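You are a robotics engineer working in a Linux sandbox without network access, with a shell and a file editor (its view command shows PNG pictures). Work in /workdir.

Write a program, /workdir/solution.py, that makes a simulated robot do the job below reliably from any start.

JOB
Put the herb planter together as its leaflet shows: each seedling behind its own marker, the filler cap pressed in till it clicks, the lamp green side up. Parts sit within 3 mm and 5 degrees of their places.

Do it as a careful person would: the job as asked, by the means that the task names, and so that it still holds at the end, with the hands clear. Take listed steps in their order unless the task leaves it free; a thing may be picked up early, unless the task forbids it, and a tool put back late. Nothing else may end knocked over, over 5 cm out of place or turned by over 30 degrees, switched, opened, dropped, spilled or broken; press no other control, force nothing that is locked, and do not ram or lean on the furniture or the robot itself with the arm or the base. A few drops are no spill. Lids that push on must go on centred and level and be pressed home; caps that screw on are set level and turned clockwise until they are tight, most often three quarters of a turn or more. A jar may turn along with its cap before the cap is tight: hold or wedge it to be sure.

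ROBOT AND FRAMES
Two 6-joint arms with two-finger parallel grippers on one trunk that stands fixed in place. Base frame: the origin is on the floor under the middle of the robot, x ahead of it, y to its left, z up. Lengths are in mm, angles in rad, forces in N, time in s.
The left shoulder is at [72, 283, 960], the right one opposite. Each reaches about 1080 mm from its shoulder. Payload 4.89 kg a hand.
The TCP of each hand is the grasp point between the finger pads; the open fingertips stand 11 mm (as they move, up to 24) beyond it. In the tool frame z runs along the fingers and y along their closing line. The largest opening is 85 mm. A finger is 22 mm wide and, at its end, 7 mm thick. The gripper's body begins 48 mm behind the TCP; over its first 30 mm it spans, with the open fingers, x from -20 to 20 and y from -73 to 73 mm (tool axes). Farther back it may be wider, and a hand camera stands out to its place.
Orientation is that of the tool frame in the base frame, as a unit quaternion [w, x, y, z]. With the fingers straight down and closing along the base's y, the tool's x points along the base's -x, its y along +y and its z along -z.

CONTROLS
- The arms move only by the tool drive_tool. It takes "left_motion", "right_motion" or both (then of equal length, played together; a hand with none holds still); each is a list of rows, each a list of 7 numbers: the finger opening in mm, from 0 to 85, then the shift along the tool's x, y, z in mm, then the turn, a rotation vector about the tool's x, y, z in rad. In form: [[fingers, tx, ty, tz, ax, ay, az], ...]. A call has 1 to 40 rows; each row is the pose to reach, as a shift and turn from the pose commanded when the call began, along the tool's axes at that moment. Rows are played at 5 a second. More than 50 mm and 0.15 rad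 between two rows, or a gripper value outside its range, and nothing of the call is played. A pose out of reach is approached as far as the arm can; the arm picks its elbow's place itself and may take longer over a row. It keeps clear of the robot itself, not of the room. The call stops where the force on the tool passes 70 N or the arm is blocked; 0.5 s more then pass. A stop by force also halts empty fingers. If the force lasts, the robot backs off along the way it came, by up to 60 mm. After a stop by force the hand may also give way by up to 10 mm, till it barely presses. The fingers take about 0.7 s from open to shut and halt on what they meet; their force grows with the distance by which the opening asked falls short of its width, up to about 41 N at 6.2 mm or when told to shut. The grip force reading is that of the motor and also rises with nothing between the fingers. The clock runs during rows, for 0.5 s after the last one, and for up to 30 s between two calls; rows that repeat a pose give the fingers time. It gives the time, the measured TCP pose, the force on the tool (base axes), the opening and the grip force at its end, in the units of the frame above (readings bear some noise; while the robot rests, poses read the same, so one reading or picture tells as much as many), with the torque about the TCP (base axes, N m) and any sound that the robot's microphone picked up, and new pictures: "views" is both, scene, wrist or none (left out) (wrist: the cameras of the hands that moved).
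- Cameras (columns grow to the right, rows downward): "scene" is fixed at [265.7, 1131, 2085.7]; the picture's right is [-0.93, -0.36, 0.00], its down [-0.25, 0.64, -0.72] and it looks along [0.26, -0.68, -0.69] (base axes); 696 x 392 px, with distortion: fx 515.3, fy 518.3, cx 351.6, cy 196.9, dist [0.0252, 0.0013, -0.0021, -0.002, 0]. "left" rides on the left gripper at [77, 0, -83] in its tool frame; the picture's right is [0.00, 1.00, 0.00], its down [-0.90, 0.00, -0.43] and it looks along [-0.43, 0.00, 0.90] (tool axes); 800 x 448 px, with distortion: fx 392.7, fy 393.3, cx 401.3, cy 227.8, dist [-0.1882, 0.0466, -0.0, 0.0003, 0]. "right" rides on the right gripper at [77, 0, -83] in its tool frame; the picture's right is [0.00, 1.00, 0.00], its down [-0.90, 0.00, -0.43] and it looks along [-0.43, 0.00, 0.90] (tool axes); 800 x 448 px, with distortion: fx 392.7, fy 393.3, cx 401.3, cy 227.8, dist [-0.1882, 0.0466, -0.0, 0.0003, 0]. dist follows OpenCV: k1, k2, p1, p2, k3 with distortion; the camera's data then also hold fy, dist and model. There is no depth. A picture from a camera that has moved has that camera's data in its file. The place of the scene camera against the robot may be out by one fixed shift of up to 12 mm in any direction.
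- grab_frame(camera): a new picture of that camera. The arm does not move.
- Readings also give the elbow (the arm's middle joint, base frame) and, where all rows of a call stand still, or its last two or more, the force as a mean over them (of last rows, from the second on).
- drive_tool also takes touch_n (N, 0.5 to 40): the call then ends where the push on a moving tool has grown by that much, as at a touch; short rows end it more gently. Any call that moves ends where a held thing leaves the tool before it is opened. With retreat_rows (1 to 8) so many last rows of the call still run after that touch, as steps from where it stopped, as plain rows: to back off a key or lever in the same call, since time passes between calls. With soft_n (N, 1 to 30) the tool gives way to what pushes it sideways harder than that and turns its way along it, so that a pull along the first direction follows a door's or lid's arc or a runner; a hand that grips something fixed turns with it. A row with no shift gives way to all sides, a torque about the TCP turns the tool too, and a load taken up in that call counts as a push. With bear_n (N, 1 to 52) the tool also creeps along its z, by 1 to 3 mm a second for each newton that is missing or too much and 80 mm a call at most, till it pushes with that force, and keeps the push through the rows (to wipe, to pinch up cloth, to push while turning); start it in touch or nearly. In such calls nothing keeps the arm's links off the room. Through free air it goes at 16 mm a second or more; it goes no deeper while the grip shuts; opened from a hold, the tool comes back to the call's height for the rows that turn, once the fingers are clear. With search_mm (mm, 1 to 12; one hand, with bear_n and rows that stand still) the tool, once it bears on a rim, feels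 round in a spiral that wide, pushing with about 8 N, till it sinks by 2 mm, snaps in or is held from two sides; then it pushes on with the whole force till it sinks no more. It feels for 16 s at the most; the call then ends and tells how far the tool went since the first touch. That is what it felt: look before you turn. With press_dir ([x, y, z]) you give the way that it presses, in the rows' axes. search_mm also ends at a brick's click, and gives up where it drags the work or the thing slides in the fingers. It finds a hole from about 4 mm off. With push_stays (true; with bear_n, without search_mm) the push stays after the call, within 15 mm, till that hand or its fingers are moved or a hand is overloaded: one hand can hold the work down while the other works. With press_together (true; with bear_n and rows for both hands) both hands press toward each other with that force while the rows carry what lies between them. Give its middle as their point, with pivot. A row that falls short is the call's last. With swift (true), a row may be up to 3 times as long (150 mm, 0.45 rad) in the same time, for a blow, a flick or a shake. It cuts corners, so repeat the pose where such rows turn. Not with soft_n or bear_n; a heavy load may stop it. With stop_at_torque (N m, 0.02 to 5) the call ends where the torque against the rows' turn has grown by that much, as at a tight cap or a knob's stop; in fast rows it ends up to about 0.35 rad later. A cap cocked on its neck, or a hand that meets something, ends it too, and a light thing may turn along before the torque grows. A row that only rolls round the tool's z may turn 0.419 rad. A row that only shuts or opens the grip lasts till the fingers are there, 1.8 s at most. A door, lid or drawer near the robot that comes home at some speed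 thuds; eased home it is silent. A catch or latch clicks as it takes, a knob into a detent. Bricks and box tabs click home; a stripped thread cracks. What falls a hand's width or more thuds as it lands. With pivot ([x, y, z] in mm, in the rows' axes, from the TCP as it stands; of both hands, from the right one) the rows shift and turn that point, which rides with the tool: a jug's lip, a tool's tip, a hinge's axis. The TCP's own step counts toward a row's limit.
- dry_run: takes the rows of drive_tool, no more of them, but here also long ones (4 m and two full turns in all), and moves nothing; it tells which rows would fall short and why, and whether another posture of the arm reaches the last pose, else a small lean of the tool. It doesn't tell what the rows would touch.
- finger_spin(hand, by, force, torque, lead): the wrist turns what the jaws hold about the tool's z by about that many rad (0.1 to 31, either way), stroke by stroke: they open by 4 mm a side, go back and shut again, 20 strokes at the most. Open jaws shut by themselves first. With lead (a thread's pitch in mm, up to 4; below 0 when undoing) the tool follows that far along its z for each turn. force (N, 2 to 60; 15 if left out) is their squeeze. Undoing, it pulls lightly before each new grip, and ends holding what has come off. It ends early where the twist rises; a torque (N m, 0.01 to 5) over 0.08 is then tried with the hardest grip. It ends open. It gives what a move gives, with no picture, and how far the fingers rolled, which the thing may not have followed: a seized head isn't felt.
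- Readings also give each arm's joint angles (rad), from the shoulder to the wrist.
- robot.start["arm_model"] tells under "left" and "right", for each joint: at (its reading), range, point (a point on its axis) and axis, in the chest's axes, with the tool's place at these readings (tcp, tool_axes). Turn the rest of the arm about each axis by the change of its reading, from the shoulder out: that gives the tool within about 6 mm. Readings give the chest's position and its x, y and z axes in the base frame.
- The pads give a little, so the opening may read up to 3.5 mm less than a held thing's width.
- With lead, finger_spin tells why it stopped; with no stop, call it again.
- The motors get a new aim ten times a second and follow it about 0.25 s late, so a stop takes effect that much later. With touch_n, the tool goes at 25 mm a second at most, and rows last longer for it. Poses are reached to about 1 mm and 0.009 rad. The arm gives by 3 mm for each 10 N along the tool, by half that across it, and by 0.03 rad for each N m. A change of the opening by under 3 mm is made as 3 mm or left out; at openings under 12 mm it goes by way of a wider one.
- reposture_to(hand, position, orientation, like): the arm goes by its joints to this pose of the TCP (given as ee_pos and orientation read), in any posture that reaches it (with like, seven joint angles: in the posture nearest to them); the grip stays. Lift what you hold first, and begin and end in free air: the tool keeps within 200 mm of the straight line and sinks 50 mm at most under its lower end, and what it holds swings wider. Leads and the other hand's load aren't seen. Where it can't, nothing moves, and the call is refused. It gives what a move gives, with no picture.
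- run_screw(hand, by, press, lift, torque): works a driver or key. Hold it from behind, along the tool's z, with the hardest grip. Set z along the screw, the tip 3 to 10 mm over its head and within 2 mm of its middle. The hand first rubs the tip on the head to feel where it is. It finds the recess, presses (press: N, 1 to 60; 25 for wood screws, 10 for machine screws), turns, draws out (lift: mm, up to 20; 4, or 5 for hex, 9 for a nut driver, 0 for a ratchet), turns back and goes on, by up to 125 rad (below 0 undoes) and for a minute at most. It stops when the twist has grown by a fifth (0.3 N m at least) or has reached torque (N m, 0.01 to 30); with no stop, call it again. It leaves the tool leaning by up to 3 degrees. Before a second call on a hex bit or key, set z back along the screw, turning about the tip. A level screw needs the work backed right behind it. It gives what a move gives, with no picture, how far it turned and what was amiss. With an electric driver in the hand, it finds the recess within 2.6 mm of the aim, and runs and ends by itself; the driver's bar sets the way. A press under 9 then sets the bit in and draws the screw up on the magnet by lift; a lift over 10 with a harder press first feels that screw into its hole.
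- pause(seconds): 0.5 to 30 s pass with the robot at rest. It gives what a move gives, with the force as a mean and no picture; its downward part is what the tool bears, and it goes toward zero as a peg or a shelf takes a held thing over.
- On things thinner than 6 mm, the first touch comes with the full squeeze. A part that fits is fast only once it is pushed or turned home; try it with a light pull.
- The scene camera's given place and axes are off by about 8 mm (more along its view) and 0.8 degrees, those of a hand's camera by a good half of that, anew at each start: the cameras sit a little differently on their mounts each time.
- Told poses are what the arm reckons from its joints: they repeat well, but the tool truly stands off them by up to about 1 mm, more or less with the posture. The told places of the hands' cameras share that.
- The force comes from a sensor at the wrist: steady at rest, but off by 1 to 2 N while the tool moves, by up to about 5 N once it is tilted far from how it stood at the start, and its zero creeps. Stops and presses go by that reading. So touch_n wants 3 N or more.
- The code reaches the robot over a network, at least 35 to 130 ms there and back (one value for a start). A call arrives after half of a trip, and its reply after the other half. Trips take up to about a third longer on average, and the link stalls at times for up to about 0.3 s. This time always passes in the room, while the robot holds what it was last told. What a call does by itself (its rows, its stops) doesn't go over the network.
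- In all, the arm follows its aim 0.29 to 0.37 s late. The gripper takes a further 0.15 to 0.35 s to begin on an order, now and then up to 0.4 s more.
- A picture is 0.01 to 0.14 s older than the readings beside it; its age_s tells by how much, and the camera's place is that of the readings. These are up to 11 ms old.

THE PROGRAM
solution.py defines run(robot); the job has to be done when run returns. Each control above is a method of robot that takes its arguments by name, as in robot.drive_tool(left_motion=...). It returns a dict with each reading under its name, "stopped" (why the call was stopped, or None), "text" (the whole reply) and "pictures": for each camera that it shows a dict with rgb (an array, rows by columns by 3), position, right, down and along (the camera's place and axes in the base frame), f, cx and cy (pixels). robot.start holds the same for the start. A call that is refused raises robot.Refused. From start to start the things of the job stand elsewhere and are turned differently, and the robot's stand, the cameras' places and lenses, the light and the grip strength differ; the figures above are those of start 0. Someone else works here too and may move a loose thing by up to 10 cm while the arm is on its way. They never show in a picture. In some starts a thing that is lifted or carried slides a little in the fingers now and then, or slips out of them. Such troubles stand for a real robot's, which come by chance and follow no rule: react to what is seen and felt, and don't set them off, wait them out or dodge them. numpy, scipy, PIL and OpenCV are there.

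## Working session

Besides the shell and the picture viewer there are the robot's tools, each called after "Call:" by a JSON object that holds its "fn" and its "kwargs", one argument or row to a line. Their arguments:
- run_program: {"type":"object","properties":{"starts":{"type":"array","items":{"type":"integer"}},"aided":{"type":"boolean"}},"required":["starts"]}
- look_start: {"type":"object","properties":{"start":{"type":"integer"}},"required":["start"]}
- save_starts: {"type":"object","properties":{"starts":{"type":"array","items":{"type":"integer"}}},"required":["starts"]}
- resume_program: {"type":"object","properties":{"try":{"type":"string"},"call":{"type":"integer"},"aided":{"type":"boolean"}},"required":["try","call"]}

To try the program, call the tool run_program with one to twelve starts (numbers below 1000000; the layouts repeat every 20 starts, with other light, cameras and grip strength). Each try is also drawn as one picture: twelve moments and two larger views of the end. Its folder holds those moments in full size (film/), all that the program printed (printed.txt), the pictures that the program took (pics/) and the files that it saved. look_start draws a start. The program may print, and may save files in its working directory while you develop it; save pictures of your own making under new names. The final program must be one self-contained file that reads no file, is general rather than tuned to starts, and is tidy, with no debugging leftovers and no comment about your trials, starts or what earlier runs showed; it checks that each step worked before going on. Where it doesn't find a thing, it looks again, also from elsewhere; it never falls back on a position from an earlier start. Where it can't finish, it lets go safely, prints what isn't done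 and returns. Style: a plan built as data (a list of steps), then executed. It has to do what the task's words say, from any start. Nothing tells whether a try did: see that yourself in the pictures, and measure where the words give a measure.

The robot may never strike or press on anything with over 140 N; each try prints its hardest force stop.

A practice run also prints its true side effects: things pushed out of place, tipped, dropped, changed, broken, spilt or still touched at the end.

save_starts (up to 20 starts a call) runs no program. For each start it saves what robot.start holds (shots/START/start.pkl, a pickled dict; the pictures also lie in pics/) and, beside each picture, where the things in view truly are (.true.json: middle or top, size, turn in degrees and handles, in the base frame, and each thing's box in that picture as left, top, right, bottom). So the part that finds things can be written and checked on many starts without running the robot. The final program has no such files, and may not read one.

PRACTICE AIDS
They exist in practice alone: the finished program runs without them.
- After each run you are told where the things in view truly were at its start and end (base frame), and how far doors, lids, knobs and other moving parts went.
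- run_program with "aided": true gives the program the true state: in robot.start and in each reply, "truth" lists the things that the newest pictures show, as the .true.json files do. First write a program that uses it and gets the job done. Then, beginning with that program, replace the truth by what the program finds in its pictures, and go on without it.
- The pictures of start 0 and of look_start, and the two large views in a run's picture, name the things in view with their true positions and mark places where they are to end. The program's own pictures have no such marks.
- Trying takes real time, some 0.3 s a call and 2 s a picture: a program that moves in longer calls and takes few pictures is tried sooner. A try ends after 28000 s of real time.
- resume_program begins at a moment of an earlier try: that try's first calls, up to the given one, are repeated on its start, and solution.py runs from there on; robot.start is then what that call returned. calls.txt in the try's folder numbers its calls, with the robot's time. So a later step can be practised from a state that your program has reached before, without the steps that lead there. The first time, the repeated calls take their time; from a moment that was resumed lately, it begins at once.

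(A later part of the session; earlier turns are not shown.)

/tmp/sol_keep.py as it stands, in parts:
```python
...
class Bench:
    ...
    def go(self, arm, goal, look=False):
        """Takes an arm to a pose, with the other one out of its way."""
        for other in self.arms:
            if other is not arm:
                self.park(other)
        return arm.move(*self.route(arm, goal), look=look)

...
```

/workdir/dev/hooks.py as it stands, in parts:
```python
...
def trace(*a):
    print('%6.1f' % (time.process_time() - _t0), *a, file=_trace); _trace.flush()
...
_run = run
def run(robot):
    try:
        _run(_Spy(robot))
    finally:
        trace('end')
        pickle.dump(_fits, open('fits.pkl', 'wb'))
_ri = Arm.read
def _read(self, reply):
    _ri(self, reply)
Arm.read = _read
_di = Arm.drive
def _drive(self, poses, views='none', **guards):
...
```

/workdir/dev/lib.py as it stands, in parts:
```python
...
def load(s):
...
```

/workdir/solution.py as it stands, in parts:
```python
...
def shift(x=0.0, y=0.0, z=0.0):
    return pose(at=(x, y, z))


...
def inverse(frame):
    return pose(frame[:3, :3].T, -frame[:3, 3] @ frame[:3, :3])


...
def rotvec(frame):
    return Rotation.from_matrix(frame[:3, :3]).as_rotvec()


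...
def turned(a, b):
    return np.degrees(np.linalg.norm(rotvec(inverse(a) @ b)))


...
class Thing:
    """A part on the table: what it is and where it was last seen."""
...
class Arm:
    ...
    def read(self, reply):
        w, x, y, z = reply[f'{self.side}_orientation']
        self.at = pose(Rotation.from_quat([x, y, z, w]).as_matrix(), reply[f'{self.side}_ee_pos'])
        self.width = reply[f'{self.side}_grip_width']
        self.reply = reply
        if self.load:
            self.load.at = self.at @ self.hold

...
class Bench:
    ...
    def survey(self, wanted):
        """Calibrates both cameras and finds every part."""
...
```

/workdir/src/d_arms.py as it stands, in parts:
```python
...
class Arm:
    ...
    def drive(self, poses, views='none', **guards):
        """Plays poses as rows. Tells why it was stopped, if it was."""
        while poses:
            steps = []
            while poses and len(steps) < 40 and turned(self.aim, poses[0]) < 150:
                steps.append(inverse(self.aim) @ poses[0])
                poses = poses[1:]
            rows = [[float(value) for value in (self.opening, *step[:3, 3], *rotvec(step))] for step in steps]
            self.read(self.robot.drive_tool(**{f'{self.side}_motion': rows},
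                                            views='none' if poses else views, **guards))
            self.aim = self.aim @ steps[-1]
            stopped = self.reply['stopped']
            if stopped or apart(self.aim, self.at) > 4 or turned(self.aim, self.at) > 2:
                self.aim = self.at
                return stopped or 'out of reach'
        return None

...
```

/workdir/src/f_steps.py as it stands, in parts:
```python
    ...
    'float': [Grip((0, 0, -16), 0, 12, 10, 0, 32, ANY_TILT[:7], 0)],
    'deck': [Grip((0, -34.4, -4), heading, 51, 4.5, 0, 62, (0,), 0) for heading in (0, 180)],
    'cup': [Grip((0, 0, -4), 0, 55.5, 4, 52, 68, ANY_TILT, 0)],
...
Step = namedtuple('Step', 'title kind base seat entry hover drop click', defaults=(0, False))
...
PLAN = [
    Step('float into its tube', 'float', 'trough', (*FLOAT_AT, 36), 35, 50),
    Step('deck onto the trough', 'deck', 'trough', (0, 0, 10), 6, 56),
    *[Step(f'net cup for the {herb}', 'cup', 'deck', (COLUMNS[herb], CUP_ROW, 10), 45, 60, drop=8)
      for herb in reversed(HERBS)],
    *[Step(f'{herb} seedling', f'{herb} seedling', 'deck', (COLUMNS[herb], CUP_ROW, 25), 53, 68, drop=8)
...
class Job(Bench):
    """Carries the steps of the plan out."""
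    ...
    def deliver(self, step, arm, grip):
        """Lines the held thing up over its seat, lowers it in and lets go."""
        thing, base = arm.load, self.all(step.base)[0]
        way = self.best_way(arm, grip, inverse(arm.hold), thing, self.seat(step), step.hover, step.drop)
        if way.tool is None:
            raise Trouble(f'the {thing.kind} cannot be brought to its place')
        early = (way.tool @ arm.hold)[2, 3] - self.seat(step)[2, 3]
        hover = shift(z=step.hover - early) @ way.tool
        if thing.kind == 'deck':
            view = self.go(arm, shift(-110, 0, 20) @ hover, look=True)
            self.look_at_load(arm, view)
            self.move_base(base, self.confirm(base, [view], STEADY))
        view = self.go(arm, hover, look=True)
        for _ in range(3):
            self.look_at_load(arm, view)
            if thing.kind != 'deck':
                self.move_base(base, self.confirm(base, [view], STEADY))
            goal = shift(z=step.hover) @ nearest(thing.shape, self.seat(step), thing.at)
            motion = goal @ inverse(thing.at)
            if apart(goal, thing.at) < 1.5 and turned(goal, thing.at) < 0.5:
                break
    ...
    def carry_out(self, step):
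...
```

```bash
cd /workdir; grep -n "OFF" runs/013_start19/trace.txt; sed -n '/STEP float/,$p' runs/013_start19/trace.txt | cut -c1-220
```

```text
  23.5 STEP float into its tube right cost 5.3 tilt 10 (np.float64(181.1671647744721), np.float64(-40.561724240654144))
  23.7 view 12 right [ 810.3 -358.4  930.3] call 18
  23.7   fit#66 float [12] [ 820.01 -369.14  864.77] d [-0.37 -0.12  1.94] [ 0.29 -0.02 -0.  ] e0.92 c0.97 n76
  23.7   call 20 right {'touch_n': 5} [817.8, -367.5, 862.8] F [0.3, -0.8, 0.2] w 32.0 31.5 0.1 
  23.7   call 21 right {} [817.8, -367.3, 863.1] F [0.5, -0.7, 0.2] w 32.0 31.5 0.0 
  23.7 view 13 right [ 817.8 -367.3  863.1] call 21
  23.8   fit#67 float [12, 13] [ 820.3  -369.37  864.23] d [ 0.29 -0.23 -0.55] [ 0.11  0.15 -0.  ] e0.95 c0.99 n148
  23.8   call 22 right {} [817.8, -367.3, 863.1] F [0.4, -0.5, 0.2] w 0.0 11.9 27.9 
  24.4 view 14 right [754.7 168.2 911. ] call 24
  24.4   fit#68 float [14] [757.21 170.71 912.15] d [-0.12  0.64 -0.01] [-0.04 -0.72 -0.  ] e0.84 c0.88 n73
  24.4   fit#69 trough [14] [790.28  50.68 824.24] d [ 0.28  0.56 -1.77] [-0.09  0.04 -0.12] e0.85 c0.97 n63
  24.4 view 15 right [755.8 167.9 908.6] call 25
  24.5   fit#70 float [15] [758.34 170.7  909.5 ] d [ 0.    0.28 -0.2 ] [-0.17 -0.06  0.  ] e0.91 c0.88 n75
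  24.5   fit#71 trough [15] [790.19  50.96 824.08] d [-0.09  0.28 -0.16] [-0.03 -0.05  0.03] e0.85 c0.97 n61
  24.5   call 29 right {'touch_n': 4} [755.5, 168.2, 886.2] F [-0.1, -0.1, 0.1] w 0.0 11.9 28.0 
  24.5   call 30 right {'touch_n': 6} [755.7, 168.2, 865.0] F [0.4, 0.0, 0.3] w 0.0 11.9 27.7 
  24.5   call 31 right {'touch_n': 4} [755.6, 168.1, 860.3] F [0.4, -0.2, 0.8] w 0.0 11.9 27.9 {'stopped': "stopped in row 8 (right hand): the force on the tool changed by as much as was asked; the commanded pose now lie
  24.5    lowered float into its tube left 1.3 True early 0.0
  24.5   call 32 right {} [755.6, 168.1, 860.3] F [0.2, -0.3, 0.2] w 32.0 31.5 0.0 
  24.5 view 16 right [744.9 161.8 929.9] call 33
  24.6   fit#72 float [16] [758.29 171.04 861.47] d [0.29 0.09 1.51] [-0.2  0.8 -0. ] e0.83 c0.97 n57
  24.6    placed [0.29 0.09 1.51] 0.828614929142828
  24.6 STEP deck onto the trough right cost 8.5 tilt 0 (np.float64(172.02495210886332), np.float64(-3.605033274308389))
  24.7 view 17 right [ 789.9 -239.   861.3] call 34
  24.7   fit#73 deck [17] [ 790.12 -204.39  779.89] d [-0.07  0.21  0.4 ] [-0.1   0.08  0.03] e0.95 c0.86 n145
  24.7   call 36 right {'touch_n': 5} [790.5, -239.1, 791.9] F [0.0, -0.2, 0.0] w 62.0 61.6 0.0 
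  24.7   call 37 right {} [790.4, -239.1, 791.8] F [0.1, -0.3, 0.2] w 62.0 61.6 0.0 
  24.8 view 18 right [ 790.4 -239.1  791.8] call 37
  24.8   fit#74 deck [17, 18] [ 790.22 -204.43  779.74] d [ 0.11 -0.04 -0.16] [-0.03 -0.05  0.01] e0.95 c0.91 n221
  24.8   call 38 right {} [790.4, -239.2, 791.9] F [-0.3, 0.1, -0.7] w 0.0 50.8 27.7 
  24.8 end
```

```bash
cd /workdir; python - <<'E'
import re
p='src/f_steps.py'; s=open(p).read()
s=s.replace("Step('deck onto the trough', 'deck', 'trough', (0, 0, 10), 6, 56),","Step('deck onto the trough', 'deck', 'trough', (0, 0, 10), 6, 56, drop=2),")
s=s.replace("heading, 51, 4.5, 0, 62","heading, 51, 3.5, 0, 62")
open(p,'w').write(s)
E
cat src/*.py dev/hooks.py > solution.py
```

```text
(no output)
```

Call:
{"fn": "run_program", "kwargs": {
  "starts": [19],
  "aided": true
}}

```text
start 19: the program ran to its end; ended at 142 s after 39 calls; force stops 0; side effects: none; picture: runs/014_start19/film.png
truly, at the start (base frame, mm): planter trough middle [790.0, 50.0, 787.0], turned -90.0 degrees; water-level float middle [820.0, -370.0, 811.0], turned -90.0 degrees; planter deck middle [790.0, -205.0, 772.0], turned 0.0 degrees; net cup middle [663.0, 329.0, 785.0], turned -86.0 degrees; sage seedling middle [668.0, 254.0, 814.0], turned -86.0 degrees; sage marker middle [658.0, 409.0, 785.0], turned -86.0 degrees; net cup middle [738.0, 334.0, 785.0], turned -86.0 degrees; dill seedling middle [743.0, 259.0, 812.0], turned -86.0 degrees; dill marker middle [733.0, 413.0, 785.0], turned -86.0 degrees; net cup middle [813.0, 338.0, 785.0], turned -86.0 degrees; mint seedling middle [818.0, 263.0, 810.0], turned -86.0 degrees; mint marker middle [808.0, 418.0, 785.0], turned -86.0 degrees; lamp post middle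 [665.0, -370.0, 857.0], turned -90.0 degrees; lamp post middle [735.0, -370.0, 857.0], turned -90.0 degrees; grow lamp middle [790.0, -317.0, 778.0], turned 0.0 degrees; filler cap middle [905.0, -367.0, 767.0], turned 0.0 degrees
truly, at the end (base frame, mm): planter trough middle [790.0, 50.0, 787.0], turned -90.0 degrees; water-level float middle [759.0, 170.0, 809.0], turned -15.0 degrees; planter deck middle [784.0, -172.0, 772.0], turned -3.0 degrees; net cup middle [663.0, 329.0, 785.0], turned -86.0 degrees; sage seedling middle [668.0, 254.0, 814.0], turned -86.0 degrees; sage marker middle [658.0, 409.0, 785.0], turned -86.0 degrees; net cup middle [738.0, 334.0, 785.0], turned -86.0 degrees; dill seedling middle [743.0, 259.0, 812.0], turned -86.0 degrees; dill marker middle [733.0, 413.0, 785.0], turned -86.0 degrees; net cup middle [813.0, 338.0, 785.0], turned -86.0 degrees; mint seedling middle [818.0, 263.0, 810.0], turned -86.0 degrees; mint marker middle [808.0, 418.0, 785.0], turned -86.0 degrees; lamp post middle [665.0, -370.0, 857.0], turned -90.0 degrees; lamp post middle [735.0, -370.0, 857.0], turned -90.0 degrees; grow lamp middle [790.0, -317.0, 778.0], turned 0.0 degrees; filler cap middle [905.0, -367.0, 767.0], turned 0.0 degrees
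deck onto the trough the right arm was stopped on its way: stopped in row 11 (right hand): the held thing left the tool; the commanded pose is now the measured one
```

```bash
cd /workdir; grep -n "OFF" runs/014_start19/trace.txt; sed -n '/STEP deck/,$p' runs/014_start19/trace.txt | cut -c1-260; tail -5 runs/014_start19/calls.txt; ls runs/014_start19/film
```

```text
  24.3 STEP deck onto the trough right cost 7.4 tilt 0 (np.float64(171.8566563965088), np.float64(-3.6019054552168415))
  24.4 view 16 right [ 790.1 -238.9  863.2] call 33
  24.4   fit#71 deck [16] [ 790.3  -204.51  779.98] d [0.1  0.05 0.37] [-0.08  0.04  0.02] e0.96 c0.86 n145
  24.4   call 35 right {'touch_n': 5} [790.6, -238.9, 793.8] F [-0.4, 0.2, -0.1] w 62.0 62.6 0.2 
  24.4   call 36 right {} [790.5, -238.9, 793.8] F [-0.2, 0.2, -0.1] w 62.0 62.3 0.0 
  24.4 view 17 right [ 790.5 -238.9  793.8] call 36
  24.5   fit#72 deck [16, 17] [ 790.43 -204.5   779.74] d [ 0.13  0.   -0.24] [ 0.01 -0.08  0.  ] e0.97 c0.91 n221
  24.5   call 37 right {} [790.5, -238.9, 793.8] F [-0.4, 0.1, 0.2] w 0.0 50.8 28.1 
  24.6   call 39 right {} [770.7, -200.9, 924.4] F [0.5, -0.6, -0.3] w 0.0 17.1 2.3 {'stopped': 'stopped in row 11 (right hand): the held thing left the tool; the commanded pose is now the measured one', 'stopped in row 11 (right hand)': 'the held thing left t
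  24.6 end
35 135.2 s drive_tool
36 136.4 s drive_tool
37 138.6 s drive_tool
38 139.7 s drive_tool
39 142.5 s drive_tool
00_0s.png
01_11s.png
02_22s.png
03_33s.png
04_50s.png
05_64s.png
06_70s.png
07_97s.png
08_112s.png
09_125s.png
10_132s.png
11_142s.png
```

View /workdir/runs/014_start19/film.png

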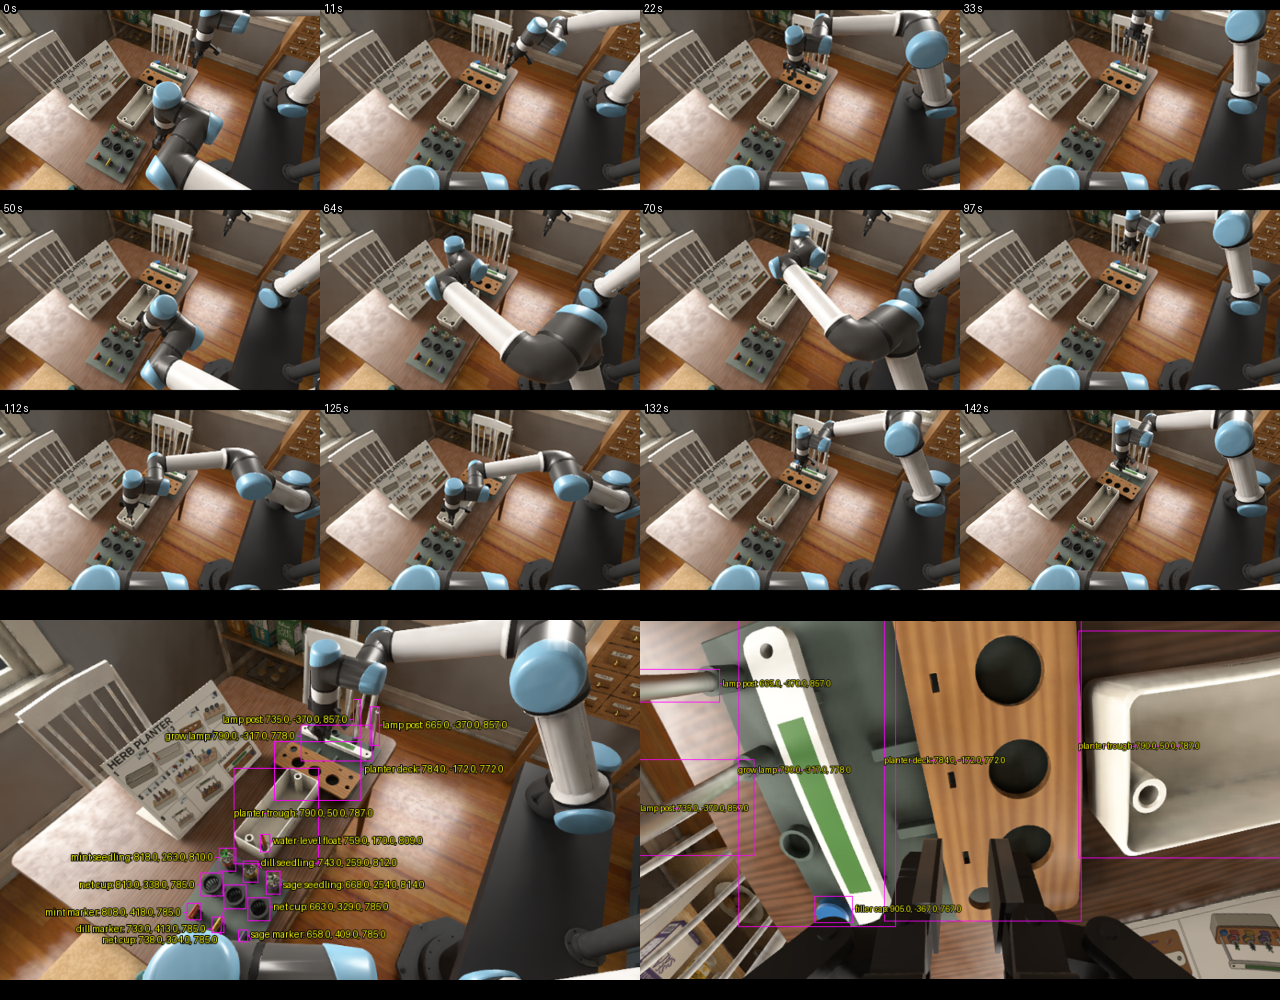

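```bash
cd /workdir/dev; cat > /tmp/b.py <<'E'
import cv2,numpy as np,pickle
ims=[]
for run,n in (('014_start19',16),('011_start19',19),('011_start19',21),('011_start19',36)):
    im=pickle.load(open(f'/workdir/runs/{run}/view{n:03d}.pkl','rb'))['picture']['rgb'][:,:,::-1]
    ims.append((255*(im/255.)**0.6).astype(np.uint8))
cv2.imwrite('/workdir/v/sv.png',np.vstack([np.hstack(ims[:2]),np.hstack(ims[2:])]))
E
python /tmp/b.py
```

```text
(no output)
```

View /workdir/v/sv.png

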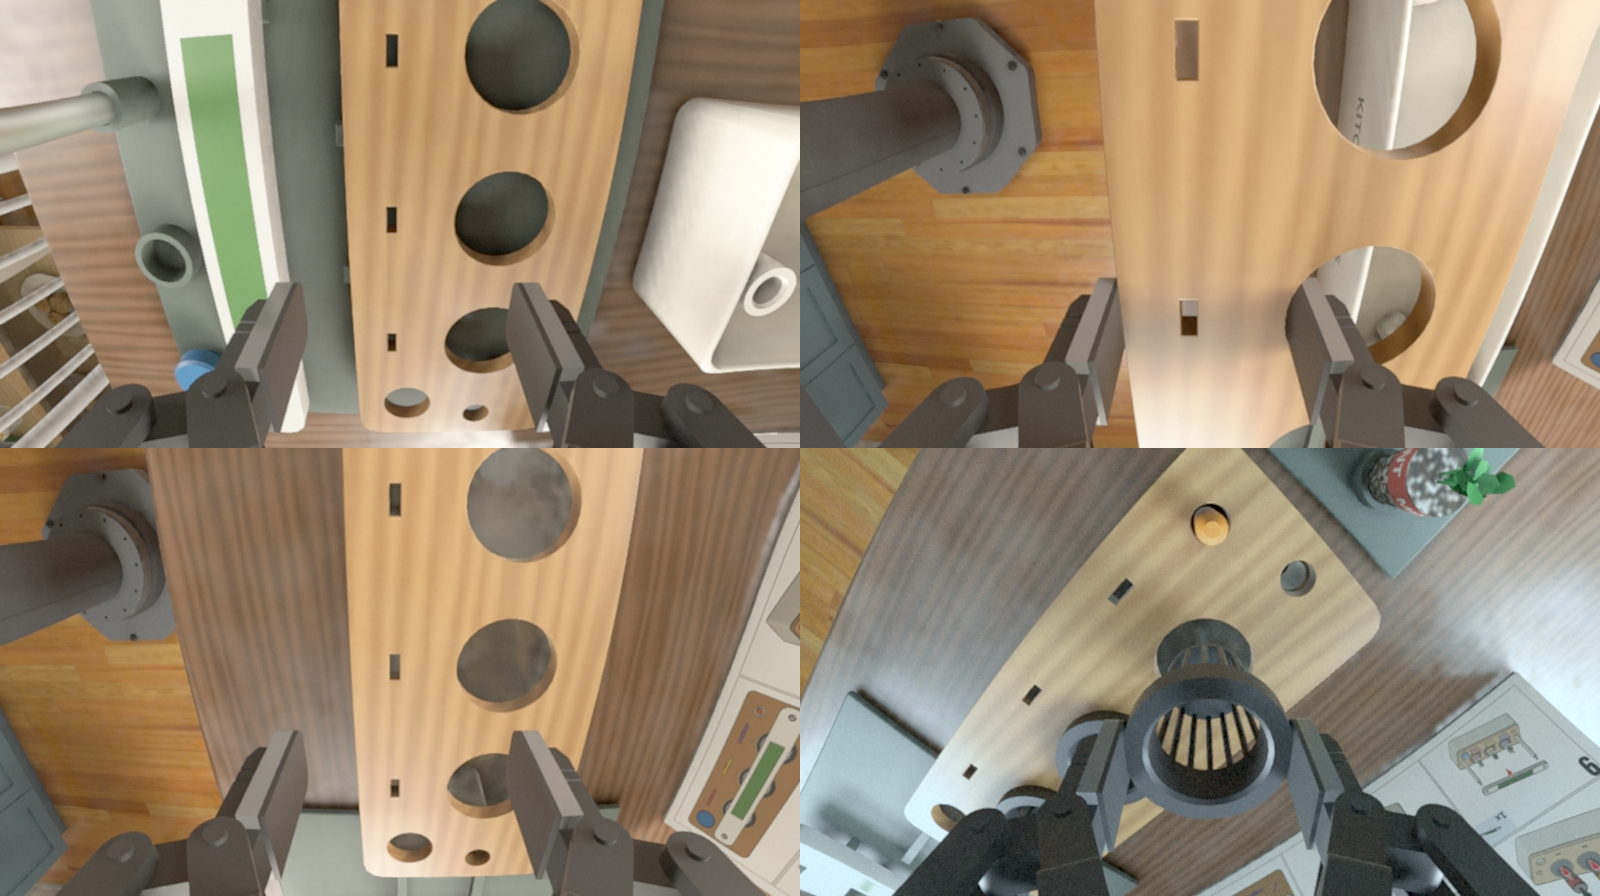

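```bash
cd /workdir; sed -i 's/heading, 51, 3.5, 0, 62/heading, 51, 4.5, 0, 62/' src/f_steps.py; cat src/*.py dev/hooks.py > solution.py
```

```text
(no output)
```

Call:
{"fn": "run_program", "kwargs": {
  "starts": [19,6,15],
  "aided": true
}}

```text
start 19: the program ran to its end; ended at 150 s after 39 calls; force stops 0; side effects: herb deck is still touched; picture: runs/015_start19/film.png
truly, at the start (base frame, mm): planter trough middle [790.0, 50.0, 787.0], turned -90.0 degrees; water-level float middle [820.0, -370.0, 811.0], turned -90.0 degrees; planter deck middle [790.0, -205.0, 772.0], turned 0.0 degrees; net cup middle [663.0, 329.0, 785.0], turned -86.0 degrees; sage seedling middle [668.0, 254.0, 814.0], turned -86.0 degrees; sage marker middle [658.0, 409.0, 785.0], turned -86.0 degrees; net cup middle [738.0, 334.0, 785.0], turned -86.0 degrees; dill seedling middle [743.0, 259.0, 812.0], turned -86.0 degrees; dill marker middle [733.0, 413.0, 785.0], turned -86.0 degrees; net cup middle [813.0, 338.0, 785.0], turned -86.0 degrees; mint seedling middle [818.0, 263.0, 810.0], turned -86.0 degrees; mint marker middle [808.0, 418.0, 785.0], turned -86.0 degrees; lamp post middle [665.0, -370.0, 857.0], turned -90.0 degrees; lamp post middle [735.0, -370.0, 857.0], turned -90.0 degrees; grow lamp middle [790.0, -317.0, 778.0], turned 0.0 degrees; filler cap middle [905.0, -367.0, 767.0], turned 0.0 degrees
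truly, at the end (base frame, mm): planter trough middle [790.0, 50.0, 787.0], turned -90.0 degrees; water-level float middle [758.0, 170.0, 809.0], turned -15.0 degrees; planter deck middle [680.0, 51.0, 902.0], turned -90.0 degrees; net cup middle [663.0, 329.0, 785.0], turned -86.0 degrees; sage seedling middle [668.0, 254.0, 814.0], turned -86.0 degrees; sage marker middle [658.0, 409.0, 785.0], turned -86.0 degrees; net cup middle [738.0, 334.0, 785.0], turned -86.0 degrees; dill seedling middle [743.0, 259.0, 812.0], turned -86.0 degrees; dill marker middle [733.0, 413.0, 785.0], turned -86.0 degrees; net cup middle [813.0, 338.0, 785.0], turned -86.0 degrees; mint seedling middle [818.0, 263.0, 810.0], turned -86.0 degrees; mint marker middle [808.0, 418.0, 785.0], turned -86.0 degrees; seedling board middle [747.0, 344.0, 767.0], turned -86.0 degrees; lamp board middle [790.0, -255.0, 769.0], turned -90.0 degrees
deck onto the trough the trough is not where it was

start 6: the program ran to its end; ended at 264 s after 90 calls; force stops 0; side effects: herb cup mint is still touched; picture: runs/015_start6/film.png
truly, at the start (base frame, mm): planter trough middle [790.0, 0.0, 787.0], turned -90.0 degrees; water-level float middle [820.0, -420.0, 811.0], turned -90.0 degrees; planter deck middle [790.0, -255.0, 772.0], turned 0.0 degrees; net cup middle [675.0, 280.0, 785.0], turned -90.0 degrees; sage seedling middle [675.0, 205.0, 814.0], turned -90.0 degrees; sage marker middle [675.0, 360.0, 785.0], turned -90.0 degrees; net cup middle [750.0, 280.0, 785.0], turned -90.0 degrees; dill seedling middle [750.0, 205.0, 812.0], turned -90.0 degrees; dill marker middle [750.0, 360.0, 785.0], turned -90.0 degrees; net cup middle [825.0, 280.0, 785.0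], turned -90.0 degrees; mint seedling middle [825.0, 205.0, 810.0], turned -90.0 degrees; mint marker middle [825.0, 360.0, 785.0], turned -90.0 degrees; lamp post middle [665.0, -420.0, 857.0], turned -90.0 degrees; lamp post middle [735.0, -420.0, 857.0], turned -90.0 degrees; grow lamp middle [790.0, -367.0, 778.0], turned 0.0 degrees; filler cap middle [905.0, -417.0, 767.0], turned 0.0 degrees
truly, at the end (base frame, mm): planter trough middle [790.0, 0.0, 787.0], turned -90.0 degrees; water-level float middle [758.0, 120.0, 809.0], turned -15.0 degrees; planter deck middle [790.0, 1.0, 827.0], turned -90.0 degrees; net cup middle [801.0, -70.0, 817.0], turned -75.0 degrees; sage seedling middle [675.0, 205.0, 814.0], turned -90.0 degrees; net cup middle [801.0, 1.0, 817.0], turned -90.0 degrees; dill seedling middle [750.0, 205.0, 812.0], turned -90.0 degrees; net cup middle [804.0, 84.0, 879.0], turned -90.0 degrees; mint seedling middle [825.0, 205.0, 810.0], turned -90.0 degrees; lamp post middle [665.0, -420.0, 857.0], turned -90.0 degrees; lamp post middle [735.0, -420.0, 857.0], turned -90.0 degrees; grow lamp middle [790.0, -367.0, 778.0], turned 0.0 degrees; filler cap middle [905.0, -417.0, 767.0], turned 0.0 degrees; seedling board middle [760.0, 290.0, 767.0], turned -90.0 degrees; herb planter leaflet middle [1125.0, 11.0, 883.0], turned -80.0 degrees; lamp board middle [790.0, -305.0, 769.0], turned -90.0 degrees
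net cup for the sage the left arm was stopped on its way: out of reach

start 15: the program ran to its end; ended at 152 s after 39 calls; force stops 0; side effects: herb deck is still touched; picture: runs/015_start15/film.png
truly, at the start (base frame, mm): planter trough middle [790.0, 0.0, 787.0], turned -90.0 degrees; water-level float middle [820.0, -420.0, 811.0], turned -90.0 degrees; planter deck middle [790.0, -255.0, 772.0], turned 0.0 degrees; net cup middle [675.0, 280.0, 785.0], turned -90.0 degrees; sage seedling middle [675.0, 205.0, 814.0], turned -90.0 degrees; sage marker middle [675.0, 360.0, 785.0], turned -90.0 degrees; net cup middle [750.0, 280.0, 785.0], turned -90.0 degrees; dill seedling middle [750.0, 205.0, 812.0], turned -90.0 degrees; dill marker middle [750.0, 360.0, 785.0], turned -90.0 degrees; net cup middle [825.0, 280.0, 785.0], turned -90.0 degrees; mint seedling middle [825.0, 205.0, 810.0], turned -90.0 degrees; mint marker middle [825.0, 360.0, 785.0], turned -90.0 degrees; lamp post middle [665.0, -420.0, 857.0], turned -90.0 degrees; lamp post middle [735.0, -420.0, 857.0], turned -90.0 degrees; grow lamp middle [790.0, -367.0, 778.0], turned 0.0 degrees; filler cap middle [905.0, -417.0, 767.0], turned 0.0 degrees
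truly, at the end (base frame, mm): planter trough middle [790.0, 0.0, 787.0], turned -90.0 degrees; water-level float middle [758.0, 121.0, 809.0], turned -15.0 degrees; planter deck middle [680.0, 1.0, 903.0], turned -90.0 degrees; net cup middle [675.0, 280.0, 785.0], turned -90.0 degrees; sage seedling middle [675.0, 205.0, 814.0], turned -90.0 degrees; sage marker middle [675.0, 360.0, 785.0], turned -90.0 degrees; net cup middle [750.0, 280.0, 785.0], turned -90.0 degrees; dill seedling middle [750.0, 205.0, 812.0], turned -90.0 degrees; dill marker middle [750.0, 360.0, 785.0], turned -90.0 degrees; net cup middle [825.0, 280.0, 785.0], turned -90.0 degrees; mint seedling middle [825.0, 205.0, 810.0], turned -90.0 degrees; mint marker middle [825.0, 360.0, 785.0], turned -90.0 degrees; lamp post middle [735.0, -420.0, 857.0], turned -90.0 degrees; grow lamp middle [790.0, -367.0, 778.0], turned 0.0 degrees; filler cap middle [905.0, -417.0, 767.0], turned 0.0 degrees; seedling board middle [760.0, 290.0, 767.0], turned -90.0 degrees
deck onto the trough the trough is not where it was
```

```bash
cd /workdir; for r in $(ls runs | tail -3); do echo == $r; grep "STEP\|lowered\|placed\|searched\|OFF" runs/$r/trace.txt | cut -c1-170; done
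```

```text
== 015_start15
  26.2 STEP float into its tube right cost 2.6 tilt 0 (np.float64(153.48159143665578), np.float64(-34.87750794307166))
  27.4    lowered float into its tube left 1.0 True early 0.0
  27.5    placed [-0.18  0.54  2.22] 0.5901747371215442
  27.5 STEP deck onto the trough right cost 8.1 tilt 0 (np.float64(183.4002029239531), np.float64(0.25578291612767007))
== 015_start19
  27.0 STEP float into its tube right cost 5.3 tilt 10 (np.float64(181.11821777452576), np.float64(-40.565412508382494))
  28.1    lowered float into its tube left 1.7 True early 0.0
  28.2    placed [0.75 0.03 0.91] 0.8652437792064763
  28.2 STEP deck onto the trough right cost 8.5 tilt 0 (np.float64(172.0445539323863), np.float64(-3.619009018523971))
== 015_start6
  25.9 STEP float into its tube right cost 2.6 tilt 0 (np.float64(153.9685304905795), np.float64(-34.8483728458241))
  27.0    lowered float into its tube left 1.1 True early 0.0
  27.1    placed [ 0.06 -0.25  1.87] 0.25134766596086505
  27.1 STEP deck onto the trough right cost 8.2 tilt 0 (np.float64(182.84977646134314), np.float64(0.2330785760311753))
  27.7    lowered deck onto the trough left 0.1 True early 0.0
  27.8    placed [-0.77 -0.05  0.04] 0.1711221483662671
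  28.9 STEP net cup for the mint left cost 7.8 tilt 0 (np.float64(288.9650983931896), np.float64(-44.35940987299538))
  29.7   OFF call 57 left aim [803.23 -72.11 918.12] off [-0.63 -0.69  2.78] [-0.03 -0.03 -0.32] None
  29.8   OFF call 58 left aim [802.41 -71.05 918.06] off [ 0.39 -0.75  3.14] [-0.38 -0.14  0.15] None
  29.9   OFF call 59 left aim [801.46 -71.07 917.87] off [ 0.34 -0.63  3.13] [-0.42 -0.17  0.15] None
  30.0   OFF call 60 left aim [801.66 -71.06 906.89] off [ 0.34 -0.84  2.91] [-0.31 -0.22  0.15] None
  30.0   OFF call 61 left aim [801.65 -70.85 907.12] off [ 0.35 -1.05  2.78] [-0.31 -0.22  0.15] None
  30.0   OFF call 62 left aim [801.65 -70.63 907.24] off [ 0.15 -0.37  2.46] [-0.31 -0.22  0.15] None
  30.0   OFF call 63 left aim [801.65 -70.63 895.24] off [ 0.35 -0.17  3.56] [-0.31 -0.22  0.15] None
  30.0   OFF call 64 left aim [801.65 -70.63 863.46] off [ 0.25 -0.77  2.74] [-0.31 -0.22  0.15] None
  30.0    lowered net cup for the mint left -1.4 True early 0.0
  30.0   OFF call 66 left aim [801.65 -70.63 856.86] off [ 0.45 -1.07  2.64] [-0.31 -0.22  0.15] None
  30.1   OFF call 67 left aim [802.42 -71.87 926.85] off [0.18 0.07 2.85] [-0.34 -0.33  0.15] None
  30.1    placed [-0.38  0.58 -0.53] 0.9205611233806564
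  31.0 STEP net cup for the dill left cost 7.1 tilt 0 (np.float64(215.11827409515797), np.float64(-44.4730387998573))
  31.1   OFF call 68 left aim [750.42 279.89 897.29] off [ 0.58 -0.39  1.81] [-0.23 -0.12 -0.03] None
  31.2   OFF call 70 left aim [751.09 279.39 827.05] off [ 0.41 -1.29  1.45] [-0.46 -0.31 -0.03] None
  31.2   OFF call 71 left aim [751.09 279.39 827.05] off [ 0.51 -1.29  1.65] [-0.46 -0.31 -0.03] None
  31.3   OFF call 72 left aim [751.09 279.39 827.05] off [ 0.51 -1.29  1.75] [-0.46 -0.31 -0.03] None
  31.3   OFF call 73 left aim [751.09 279.39 855.05] off [-0.29 -1.39  1.25] [-0.46 -0.31 -0.03] None
  31.7   OFF call 74 left aim [802.58  -0.72 921.14] off [ 0.22 -0.28  2.06] [-0.23 -0.11  0.27] None
  31.8   OFF call 75 left aim [802.42  -0.14 919.12] off [ 0.38 -1.06  2.18] [-0.55  0.02  0.27] None
  31.9   OFF call 76 left aim [802.63   0.55 908.08] off [ 0.27 -0.35  2.52] [-0.43  0.04  0.12] None
  31.9   OFF call 77 left aim [802.75  -0.16 907.74] off [ 0.35 -0.64  2.66] [-0.43  0.04  0.12] None
  32.0   OFF call 78 left aim [802.66   0.12 907.59] off [ 0.44 -0.92  2.81] [-0.43  0.04  0.12] None
  32.0   OFF call 79 left aim [802.66   0.12 895.59] off [ 0.14 -1.02  2.41] [-0.43  0.04  0.12] None
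  32.0   OFF call 80 left aim [802.66   0.12 864.85] off [-0.06 -0.92  2.15] [-0.43  0.04  0.12] None
  32.0    lowered net cup for the dill left -0.9 True early 0.0
  32.0   OFF call 82 left aim [802.66   0.12 858.25] off [ 0.04 -0.62  2.05] [-0.43  0.04  0.12] None
  32.0   OFF call 83 left aim [802.34  -1.05 928.24] off [-0.14 -0.85  2.46] [-0.43  0.04  0.12] None
  32.1    placed [-0.19  0.1  -0.28] 0.8021304682847948
  32.6 STEP net cup for the sage left cost 7.0 tilt 0 (np.float64(142.60242076514078), np.float64(-44.58721901968418))
  32.6   OFF call 84 left aim [825.18 280.21 897.03] off [ 0.52 -1.51  1.27] [-0.29 -0.14 -0.03] None
  32.7   OFF call 86 left aim [826.03 279.41 826.76] off [ 0.47 -0.91  1.44] [-0.5  -0.4  -0.02] None
  32.7   OFF call 87 left aim [826.04 279.4  826.76] off [ 0.56 -0.9   1.44] [-0.5  -0.4  -0.03] None
  32.8   OFF call 88 left aim [826.04 279.4  826.76] off [ 0.56 -0.9   1.44] [-0.43  0.07 -0.03] None
  32.8   OFF call 89 left aim [826.04 279.4  854.76] off [ 0.16 -1.    1.24] [-0.42  0.06  0.04] None
  33.2   OFF call 90 left aim [802.86  71.33 920.3 ] off [ 1.54 11.77  1.5 ] [-0.42 -0.1   0.27] out of reach
```

```bash
cd /workdir; for r in $(ls runs | tail -3); do echo == $r; ls -l --time-style=full-iso runs/$r/view000.pkl runs/$r/view011.pkl runs/$r/view012.pkl runs/$r/view018.pkl runs/$r/fits.pkl runs/$r/film.png runs/$r/solution.py| awk '{print $7,$9}'; done; nproc
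```

```text
== 015_start15
00:00:00.000000000 runs/015_start15/film.png
10:11:57.890163485 runs/015_start15/fits.pkl
10:05:31.130622334 runs/015_start15/solution.py
10:05:50.833729286 runs/015_start15/view000.pkl
10:08:13.668252259 runs/015_start15/view011.pkl
10:09:32.373238694 runs/015_start15/view012.pkl
10:11:57.834310675 runs/015_start15/view018.pkl
== 015_start19
00:00:00.000000000 runs/015_start19/film.png
10:11:55.173139962 runs/015_start19/fits.pkl
10:05:30.570171803 runs/015_start19/solution.py
10:05:49.565635909 runs/015_start19/view000.pkl
10:08:15.421588694 runs/015_start19/view011.pkl
10:09:32.955405650 runs/015_start19/view012.pkl
10:11:55.112644679 runs/015_start19/view018.pkl
== 015_start6
00:00:00.000000000 runs/015_start6/film.png
10:17:30.093010165 runs/015_start6/fits.pkl
10:05:31.582370367 runs/015_start6/solution.py
10:05:50.820381117 runs/015_start6/view000.pkl
10:08:14.177412844 runs/015_start6/view011.pkl
10:09:26.163946642 runs/015_start6/view012.pkl
10:11:46.310130343 runs/015_start6/view018.pkl
2
```

```bash
cd /workdir; for r in 013_start19 011_start19; do ls -l --time-style=full-iso runs/$r/view000.pkl runs/$r/view011.pkl runs/$r/view012.pkl runs/$r/view018.pkl runs/$r/fits.pkl runs/$r/solution.py| awk '{print $7,$9}'; done; cat runs/011_start19/calls.txt | awk '{printf "%s:%s ",$1,$2}'
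python - <<'E'
p='/workdir/src/d_arms.py'; s=open(p).read()
old=s[s.index("        while poses:\n"):s.index("            stopped = self.reply['stopped']")]
new='''        while poses:
            count = min([40] + [k for k, tool in enumerate(poses) if turned(self.aim, tool) > 150])
            played, poses = poses[:count], poses[count:]
            steps = [inverse(self.aim) @ tool for tool in played]
            rows = [[float(value) for value in (self.opening, *step[:3, 3], *rotvec(step))] for step in steps]
            self.read(self.robot.drive_tool(**{f'{self.side}_motion': rows},
                                            views='none' if poses else views, **guards))
            self.aim = played[-1]
'''
s=s.replace(old,new); open(p,'w').write(s)
p='/workdir/src/f_steps.py'; s=open(p).read()
s=s.replace("shift(-110, 0, 20) @ hover","shift(*base.at[:3, 1] * 135 + 20 * Z) @ hover")
s=s.replace('''def run(robot):
    job = Job(robot)
    job.survey(Counter(step.kind for step in PLAN))
    for step in PLAN:
        try:
            job.carry_out(step)
        except Trouble as trouble:
            print(step.title, trouble)
            return
''','''def run(robot):
    job = Job(robot)
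    job.survey(Counter(step.kind for step in PLAN))
    for step in PLAN:
        try:
            if not any(thing.step == step for thing in job.things):
                job.carry_out(step)
        except Trouble as trouble:
            print(step.title, trouble)
            return
''')
open(p,'w').write(s)
p='/workdir/dev/hooks.py'; s=open(p).read()
s+='''
import base64
def _dump(job):
    arms = [dict(mount=a.mount, balance=a.balance, calibrated=a.calibrated, opening=a.opening, aim=a.aim) for a in job.arms]
    things = [{k: (tuple(v) if k == 'step' and v else v) for k, v in vars(t).items() if k != 'shape'} for t in job.things]
    pickle.dump(dict(arms=arms, things=things, table=job.table), open('state%03d.pkl' % _state['calls'], 'wb'))
_co = Job.carry_out
def _carry_out(self, step):
    _dump(self); trace('STATE', _state['calls'], step.title)
    return _co(self, step)
Job.carry_out = _carry_out
_sv = Job.survey
def _survey(self, *a):
    if 'RESUME' not in globals():
        return _sv(self, *a)
    _state['calls'], blob = RESUME
    d = pickle.loads(base64.b64decode(blob)); self.table = d['table']
    for arm, v in zip(self.arms, d['arms']): vars(arm).update(v)
    for v in d['things']:
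        t = Thing(v['kind'], v['at']); vars(t).update(v)
        t.step = next((s for s in PLAN if v['step'] and s.title == v['step'][0]), None)
        self.things.append(t)
Job.survey = _survey
'''
open(p,'w').write(s)
E
cat > build.sh <<'E'
#!/bin/bash
# build.sh [RUN CALL]  dev build, optionally resuming from a saved state
cd /workdir; cat src/*.py dev/hooks.py > solution.py
if [ -n "$1" ]; then echo "RESUME = ($2, '$(base64 -w0 runs/$1/state$(printf %03d $2).pkl)')" >> solution.py; fi
python -c "import ast;ast.parse(open('solution.py').read())"
E
chmod +x build.sh; ./build.sh
```

```text
09:54:43.492066997 runs/013_start19/fits.pkl
09:49:03.173091112 runs/013_start19/solution.py
09:49:23.759395396 runs/013_start19/view000.pkl
09:51:30.844380464 runs/013_start19/view011.pkl
09:52:35.461549048 runs/013_start19/view012.pkl
09:54:31.582608528 runs/013_start19/view018.pkl
09:27:49.009486352 runs/011_start19/fits.pkl
09:18:44.532892430 runs/011_start19/solution.py
09:18:58.563765256 runs/011_start19/view000.pkl
09:20:38.359488965 runs/011_start19/view011.pkl
09:21:32.691976727 runs/011_start19/view012.pkl
09:22:57.590288070 runs/011_start19/view018.pkl
1:1.1 2:2.3 3:5.2 4:8.5 5:11.1 6:13.7 7:21.4 8:26.9 9:32.5 10:43.5 11:46.4 12:49.0 13:51.6 14:57.9 15:63.5 16:69.0 17:91.8 18:96.8 19:98.0 20:101.7 21:102.9 22:104.9 23:106.2 24:113.5 25:114.6 26:115.9 27:117.0 28:118.1 29:120.8 30:123.0 31:125.1 32:127.0 33:128.6 34:133.1 35:134.3 36:137.8 37:138.9 38:140.9 39:142.1 40:148.7 41:150.9 42:152.1 43:153.2 44:154.3 45:157.1 46:160.0 47:161.9 48:163.9 49:165.4 50:173.8 51:178.5 52:179.7 53:183.3 54:184.4 55:186.4 56:187.8 57:194.2 58:195.4 59:196.6 60:197.9 61:199.0 62:200.1 63:202.8 64:205.4 65:207.7 66:209.7 67:211.2 68:216.0 69:217.2 70:220.8 71:221.9 72:223.9 73:225.2 74:230.9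 75:232.1 76:233.4 77:234.5 78:235.6 79:238.3 80:240.9 81:243.4 82:245.3 83:246.8 84:250.7 85:251.9 86:255.4 87:256.6 88:258.6 89:259.9 90:265.1 91:266.3 92:267.5 93:268.6 94:269.8 95:272.5 96:275.2 
```

Call:
{"fn": "run_program", "kwargs": {
  "starts": [19,6],
  "aided": true
}}

```text
start 19: the program ran to its end; ended at 142 s after 38 calls; force stops 0; side effects: herb deck is still touched; picture: runs/016_start19/film.png
truly, at the start (base frame, mm): planter trough middle [790.0, 50.0, 787.0], turned -90.0 degrees; water-level float middle [820.0, -370.0, 811.0], turned -90.0 degrees; planter deck middle [790.0, -205.0, 772.0], turned 0.0 degrees; net cup middle [663.0, 329.0, 785.0], turned -86.0 degrees; sage seedling middle [668.0, 254.0, 814.0], turned -86.0 degrees; sage marker middle [658.0, 409.0, 785.0], turned -86.0 degrees; net cup middle [738.0, 334.0, 785.0], turned -86.0 degrees; dill seedling middle [743.0, 259.0, 812.0], turned -86.0 degrees; dill marker middle [733.0, 413.0, 785.0], turned -86.0 degrees; net cup middle [813.0, 338.0, 785.0], turned -86.0 degrees; mint seedling middle [818.0, 263.0, 810.0], turned -86.0 degrees; mint marker middle [808.0, 418.0, 785.0], turned -86.0 degrees; lamp post middle [665.0, -370.0, 857.0], turned -90.0 degrees; lamp post middle [735.0, -370.0, 857.0], turned -90.0 degrees; grow lamp middle [790.0, -317.0, 778.0], turned 0.0 degrees; filler cap middle [905.0, -367.0, 767.0], turned 0.0 degrees
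truly, at the end (base frame, mm): planter trough middle [790.0, 50.0, 787.0], turned -90.0 degrees; water-level float middle [758.0, 170.0, 809.0], turned -5.0 degrees; planter deck middle [790.0, -204.0, 792.0], turned 0.0 degrees; net cup middle [663.0, 329.0, 785.0], turned -86.0 degrees; sage seedling middle [668.0, 254.0, 814.0], turned -86.0 degrees; sage marker middle [658.0, 409.0, 785.0], turned -86.0 degrees; net cup middle [738.0, 334.0, 785.0], turned -86.0 degrees; dill seedling middle [743.0, 259.0, 812.0], turned -86.0 degrees; dill marker middle [733.0, 413.0, 785.0], turned -86.0 degrees; net cup middle [813.0, 338.0, 785.0], turned -86.0 degrees; mint seedling middle [818.0, 263.0, 810.0], turned -86.0 degrees; mint marker middle [808.0, 418.0, 785.0], turned -86.0 degrees; lamp post middle [665.0, -370.0, 857.0], turned -90.0 degrees; lamp post middle [735.0, -370.0, 857.0], turned -90.0 degrees; grow lamp middle [790.0, -317.0, 778.0], turned 0.0 degrees; lamp board middle [790.0, -255.0, 769.0], turned -90.0 degrees
deck onto the trough no clear way for the right arm

start 6: the program ran to its end; ended at 142 s after 39 calls; force stops 0; side effects: herb deck is still touched; picture: runs/016_start6/film.png
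truly, at the start (base frame, mm): planter trough middle [790.0, 0.0, 787.0], turned -90.0 degrees; water-level float middle [820.0, -420.0, 811.0], turned -90.0 degrees; planter deck middle [790.0, -255.0, 772.0], turned 0.0 degrees; net cup middle [675.0, 280.0, 785.0], turned -90.0 degrees; sage seedling middle [675.0, 205.0, 814.0], turned -90.0 degrees; sage marker middle [675.0, 360.0, 785.0], turned -90.0 degrees; net cup middle [750.0, 280.0, 785.0], turned -90.0 degrees; dill seedling middle [750.0, 205.0, 812.0], turned -90.0 degrees; dill marker middle [750.0, 360.0, 785.0], turned -90.0 degrees; net cup middle [825.0, 280.0, 785.0], turned -90.0 degrees; mint seedling middle [825.0, 205.0, 810.0], turned -90.0 degrees; mint marker middle [825.0, 360.0, 785.0], turned -90.0 degrees; lamp post middle [665.0, -420.0, 857.0], turned -90.0 degrees; lamp post middle [735.0, -420.0, 857.0], turned -90.0 degrees; grow lamp middle [790.0, -367.0, 778.0], turned 0.0 degrees; filler cap middle [905.0, -417.0, 767.0], turned 0.0 degrees
truly, at the end (base frame, mm): planter trough middle [790.0, 0.0, 787.0], turned -90.0 degrees; water-level float middle [758.0, 121.0, 809.0], turned -15.0 degrees; planter deck middle [791.0, -255.0, 791.0], turned -1.0 degrees; net cup middle [675.0, 280.0, 785.0], turned -90.0 degrees; sage seedling middle [675.0, 205.0, 814.0], turned -90.0 degrees; net cup middle [750.0, 280.0, 785.0], turned -90.0 degrees; dill seedling middle [750.0, 205.0, 812.0], turned -90.0 degrees; net cup middle [825.0, 280.0, 785.0], turned -90.0 degrees; mint seedling middle [825.0, 205.0, 810.0], turned -90.0 degrees; mint marker middle [825.0, 360.0, 785.0], turned -90.0 degrees; lamp post middle [665.0, -420.0, 857.0], turned -90.0 degrees; lamp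 post middle [735.0, -420.0, 857.0], turned -90.0 degrees; grow lamp middle [790.0, -367.0, 778.0], turned 0.0 degrees; filler cap middle [905.0, -417.0, 767.0], turned 0.0 degrees; lamp board middle [790.0, -305.0, 769.0], turned -90.0 degrees; herb planter leaflet middle [1125.0, 11.0, 883.0], turned -80.0 degrees
deck onto the trough no clear way for the right arm
```

```bash
cd /workdir; for r in $(ls runs | tail -2); do echo == $r; grep "STEP\|STATE\|lowered\|placed\|searched\|OFF" runs/$r/trace.txt | cut -c1-150 | sed 's/np.float64//g' | tail -n +9; done
```

```text
== 016_start19
== 016_start6
```

```bash
cd /workdir; python - <<'E'
p='/workdir/src/f_steps.py'; s=open(p).read()
a=s.index("        if thing.kind == 'deck':\n"); b=s.index("        view = self.go(arm, hover, look=True)")
s=s[:a]+s[b:]
open(p,'w').write(s)
E
grep STATE runs/016_start19/trace.txt; ./build.sh 016_start19 $(grep STATE runs/016_start19/trace.txt | tail -1 | awk '{print $3}')
```

```text
  25.4 STATE 16 float into its tube
  26.9 STATE 32 deck onto the trough
```

Call:
{"fn": "resume_program", "kwargs": {
  "try": "016_start19",
  "call": 32,
  "aided": true
}}

```text
start 19: the program ran to its end; ended at 144 s after 7 calls; force stops 0; side effects: none; picture: runs/017_start19/film.png
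truly, at the start (base frame, mm): planter trough middle [790.0, 50.0, 787.0], turned -90.0 degrees; water-level float middle [820.0, -370.0, 811.0], turned -90.0 degrees; planter deck middle [790.0, -205.0, 772.0], turned 0.0 degrees; net cup middle [663.0, 329.0, 785.0], turned -86.0 degrees; sage seedling middle [668.0, 254.0, 814.0], turned -86.0 degrees; sage marker middle [658.0, 409.0, 785.0], turned -86.0 degrees; net cup middle [738.0, 334.0, 785.0], turned -86.0 degrees; dill seedling middle [743.0, 259.0, 812.0], turned -86.0 degrees; dill marker middle [733.0, 413.0, 785.0], turned -86.0 degrees; net cup middle [813.0, 338.0, 785.0], turned -86.0 degrees; mint seedling middle [818.0, 263.0, 810.0], turned -86.0 degrees; mint marker middle [808.0, 418.0, 785.0], turned -86.0 degrees; lamp post middle [665.0, -370.0, 857.0], turned -90.0 degrees; lamp post middle [735.0, -370.0, 857.0], turned -90.0 degrees; grow lamp middle [790.0, -317.0, 778.0], turned 0.0 degrees; filler cap middle [905.0, -367.0, 767.0], turned 0.0 degrees
truly, at the end (base frame, mm): planter trough middle [790.0, 50.0, 787.0], turned -90.0 degrees; water-level float middle [758.0, 170.0, 809.0], turned -5.0 degrees; planter deck middle [805.0, -195.0, 772.0], turned 0.0 degrees; net cup middle [663.0, 329.0, 785.0], turned -86.0 degrees; sage seedling middle [668.0, 254.0, 814.0], turned -86.0 degrees; sage marker middle [658.0, 409.0, 785.0], turned -86.0 degrees; net cup middle [738.0, 334.0, 785.0], turned -86.0 degrees; dill seedling middle [743.0, 259.0, 812.0], turned -86.0 degrees; dill marker middle [733.0, 413.0, 785.0], turned -86.0 degrees; net cup middle [813.0, 338.0, 785.0], turned -86.0 degrees; mint seedling middle [818.0, 263.0, 810.0], turned -86.0 degrees; mint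 marker middle [808.0, 418.0, 785.0], turned -86.0 degrees; lamp post middle [665.0, -370.0, 857.0], turned -90.0 degrees; lamp post middle [735.0, -370.0, 857.0], turned -90.0 degrees; grow lamp middle [790.0, -317.0, 778.0], turned 0.0 degrees; filler cap middle [905.0, -367.0, 767.0], turned 0.0 degrees
deck onto the trough the right arm was stopped on its way: stopped in row 6 (right hand): the held thing left the tool; the commanded pose is now the measured one
```

```bash
cd /workdir; for r in $(ls runs | tail -1); do echo == $r; grep "STEP\|STATE\|lowered\|placed\|searched\|OFF" runs/$r/trace.txt | cut -c1-150 | sed 's/np.float64//g' ; done
```

```text
== 017_start19
   0.1 STATE 32 deck onto the trough
   0.2 STEP deck onto the trough right cost 8.5 tilt 0 ((172.0233008001511), (-3.6029455547313463))
```

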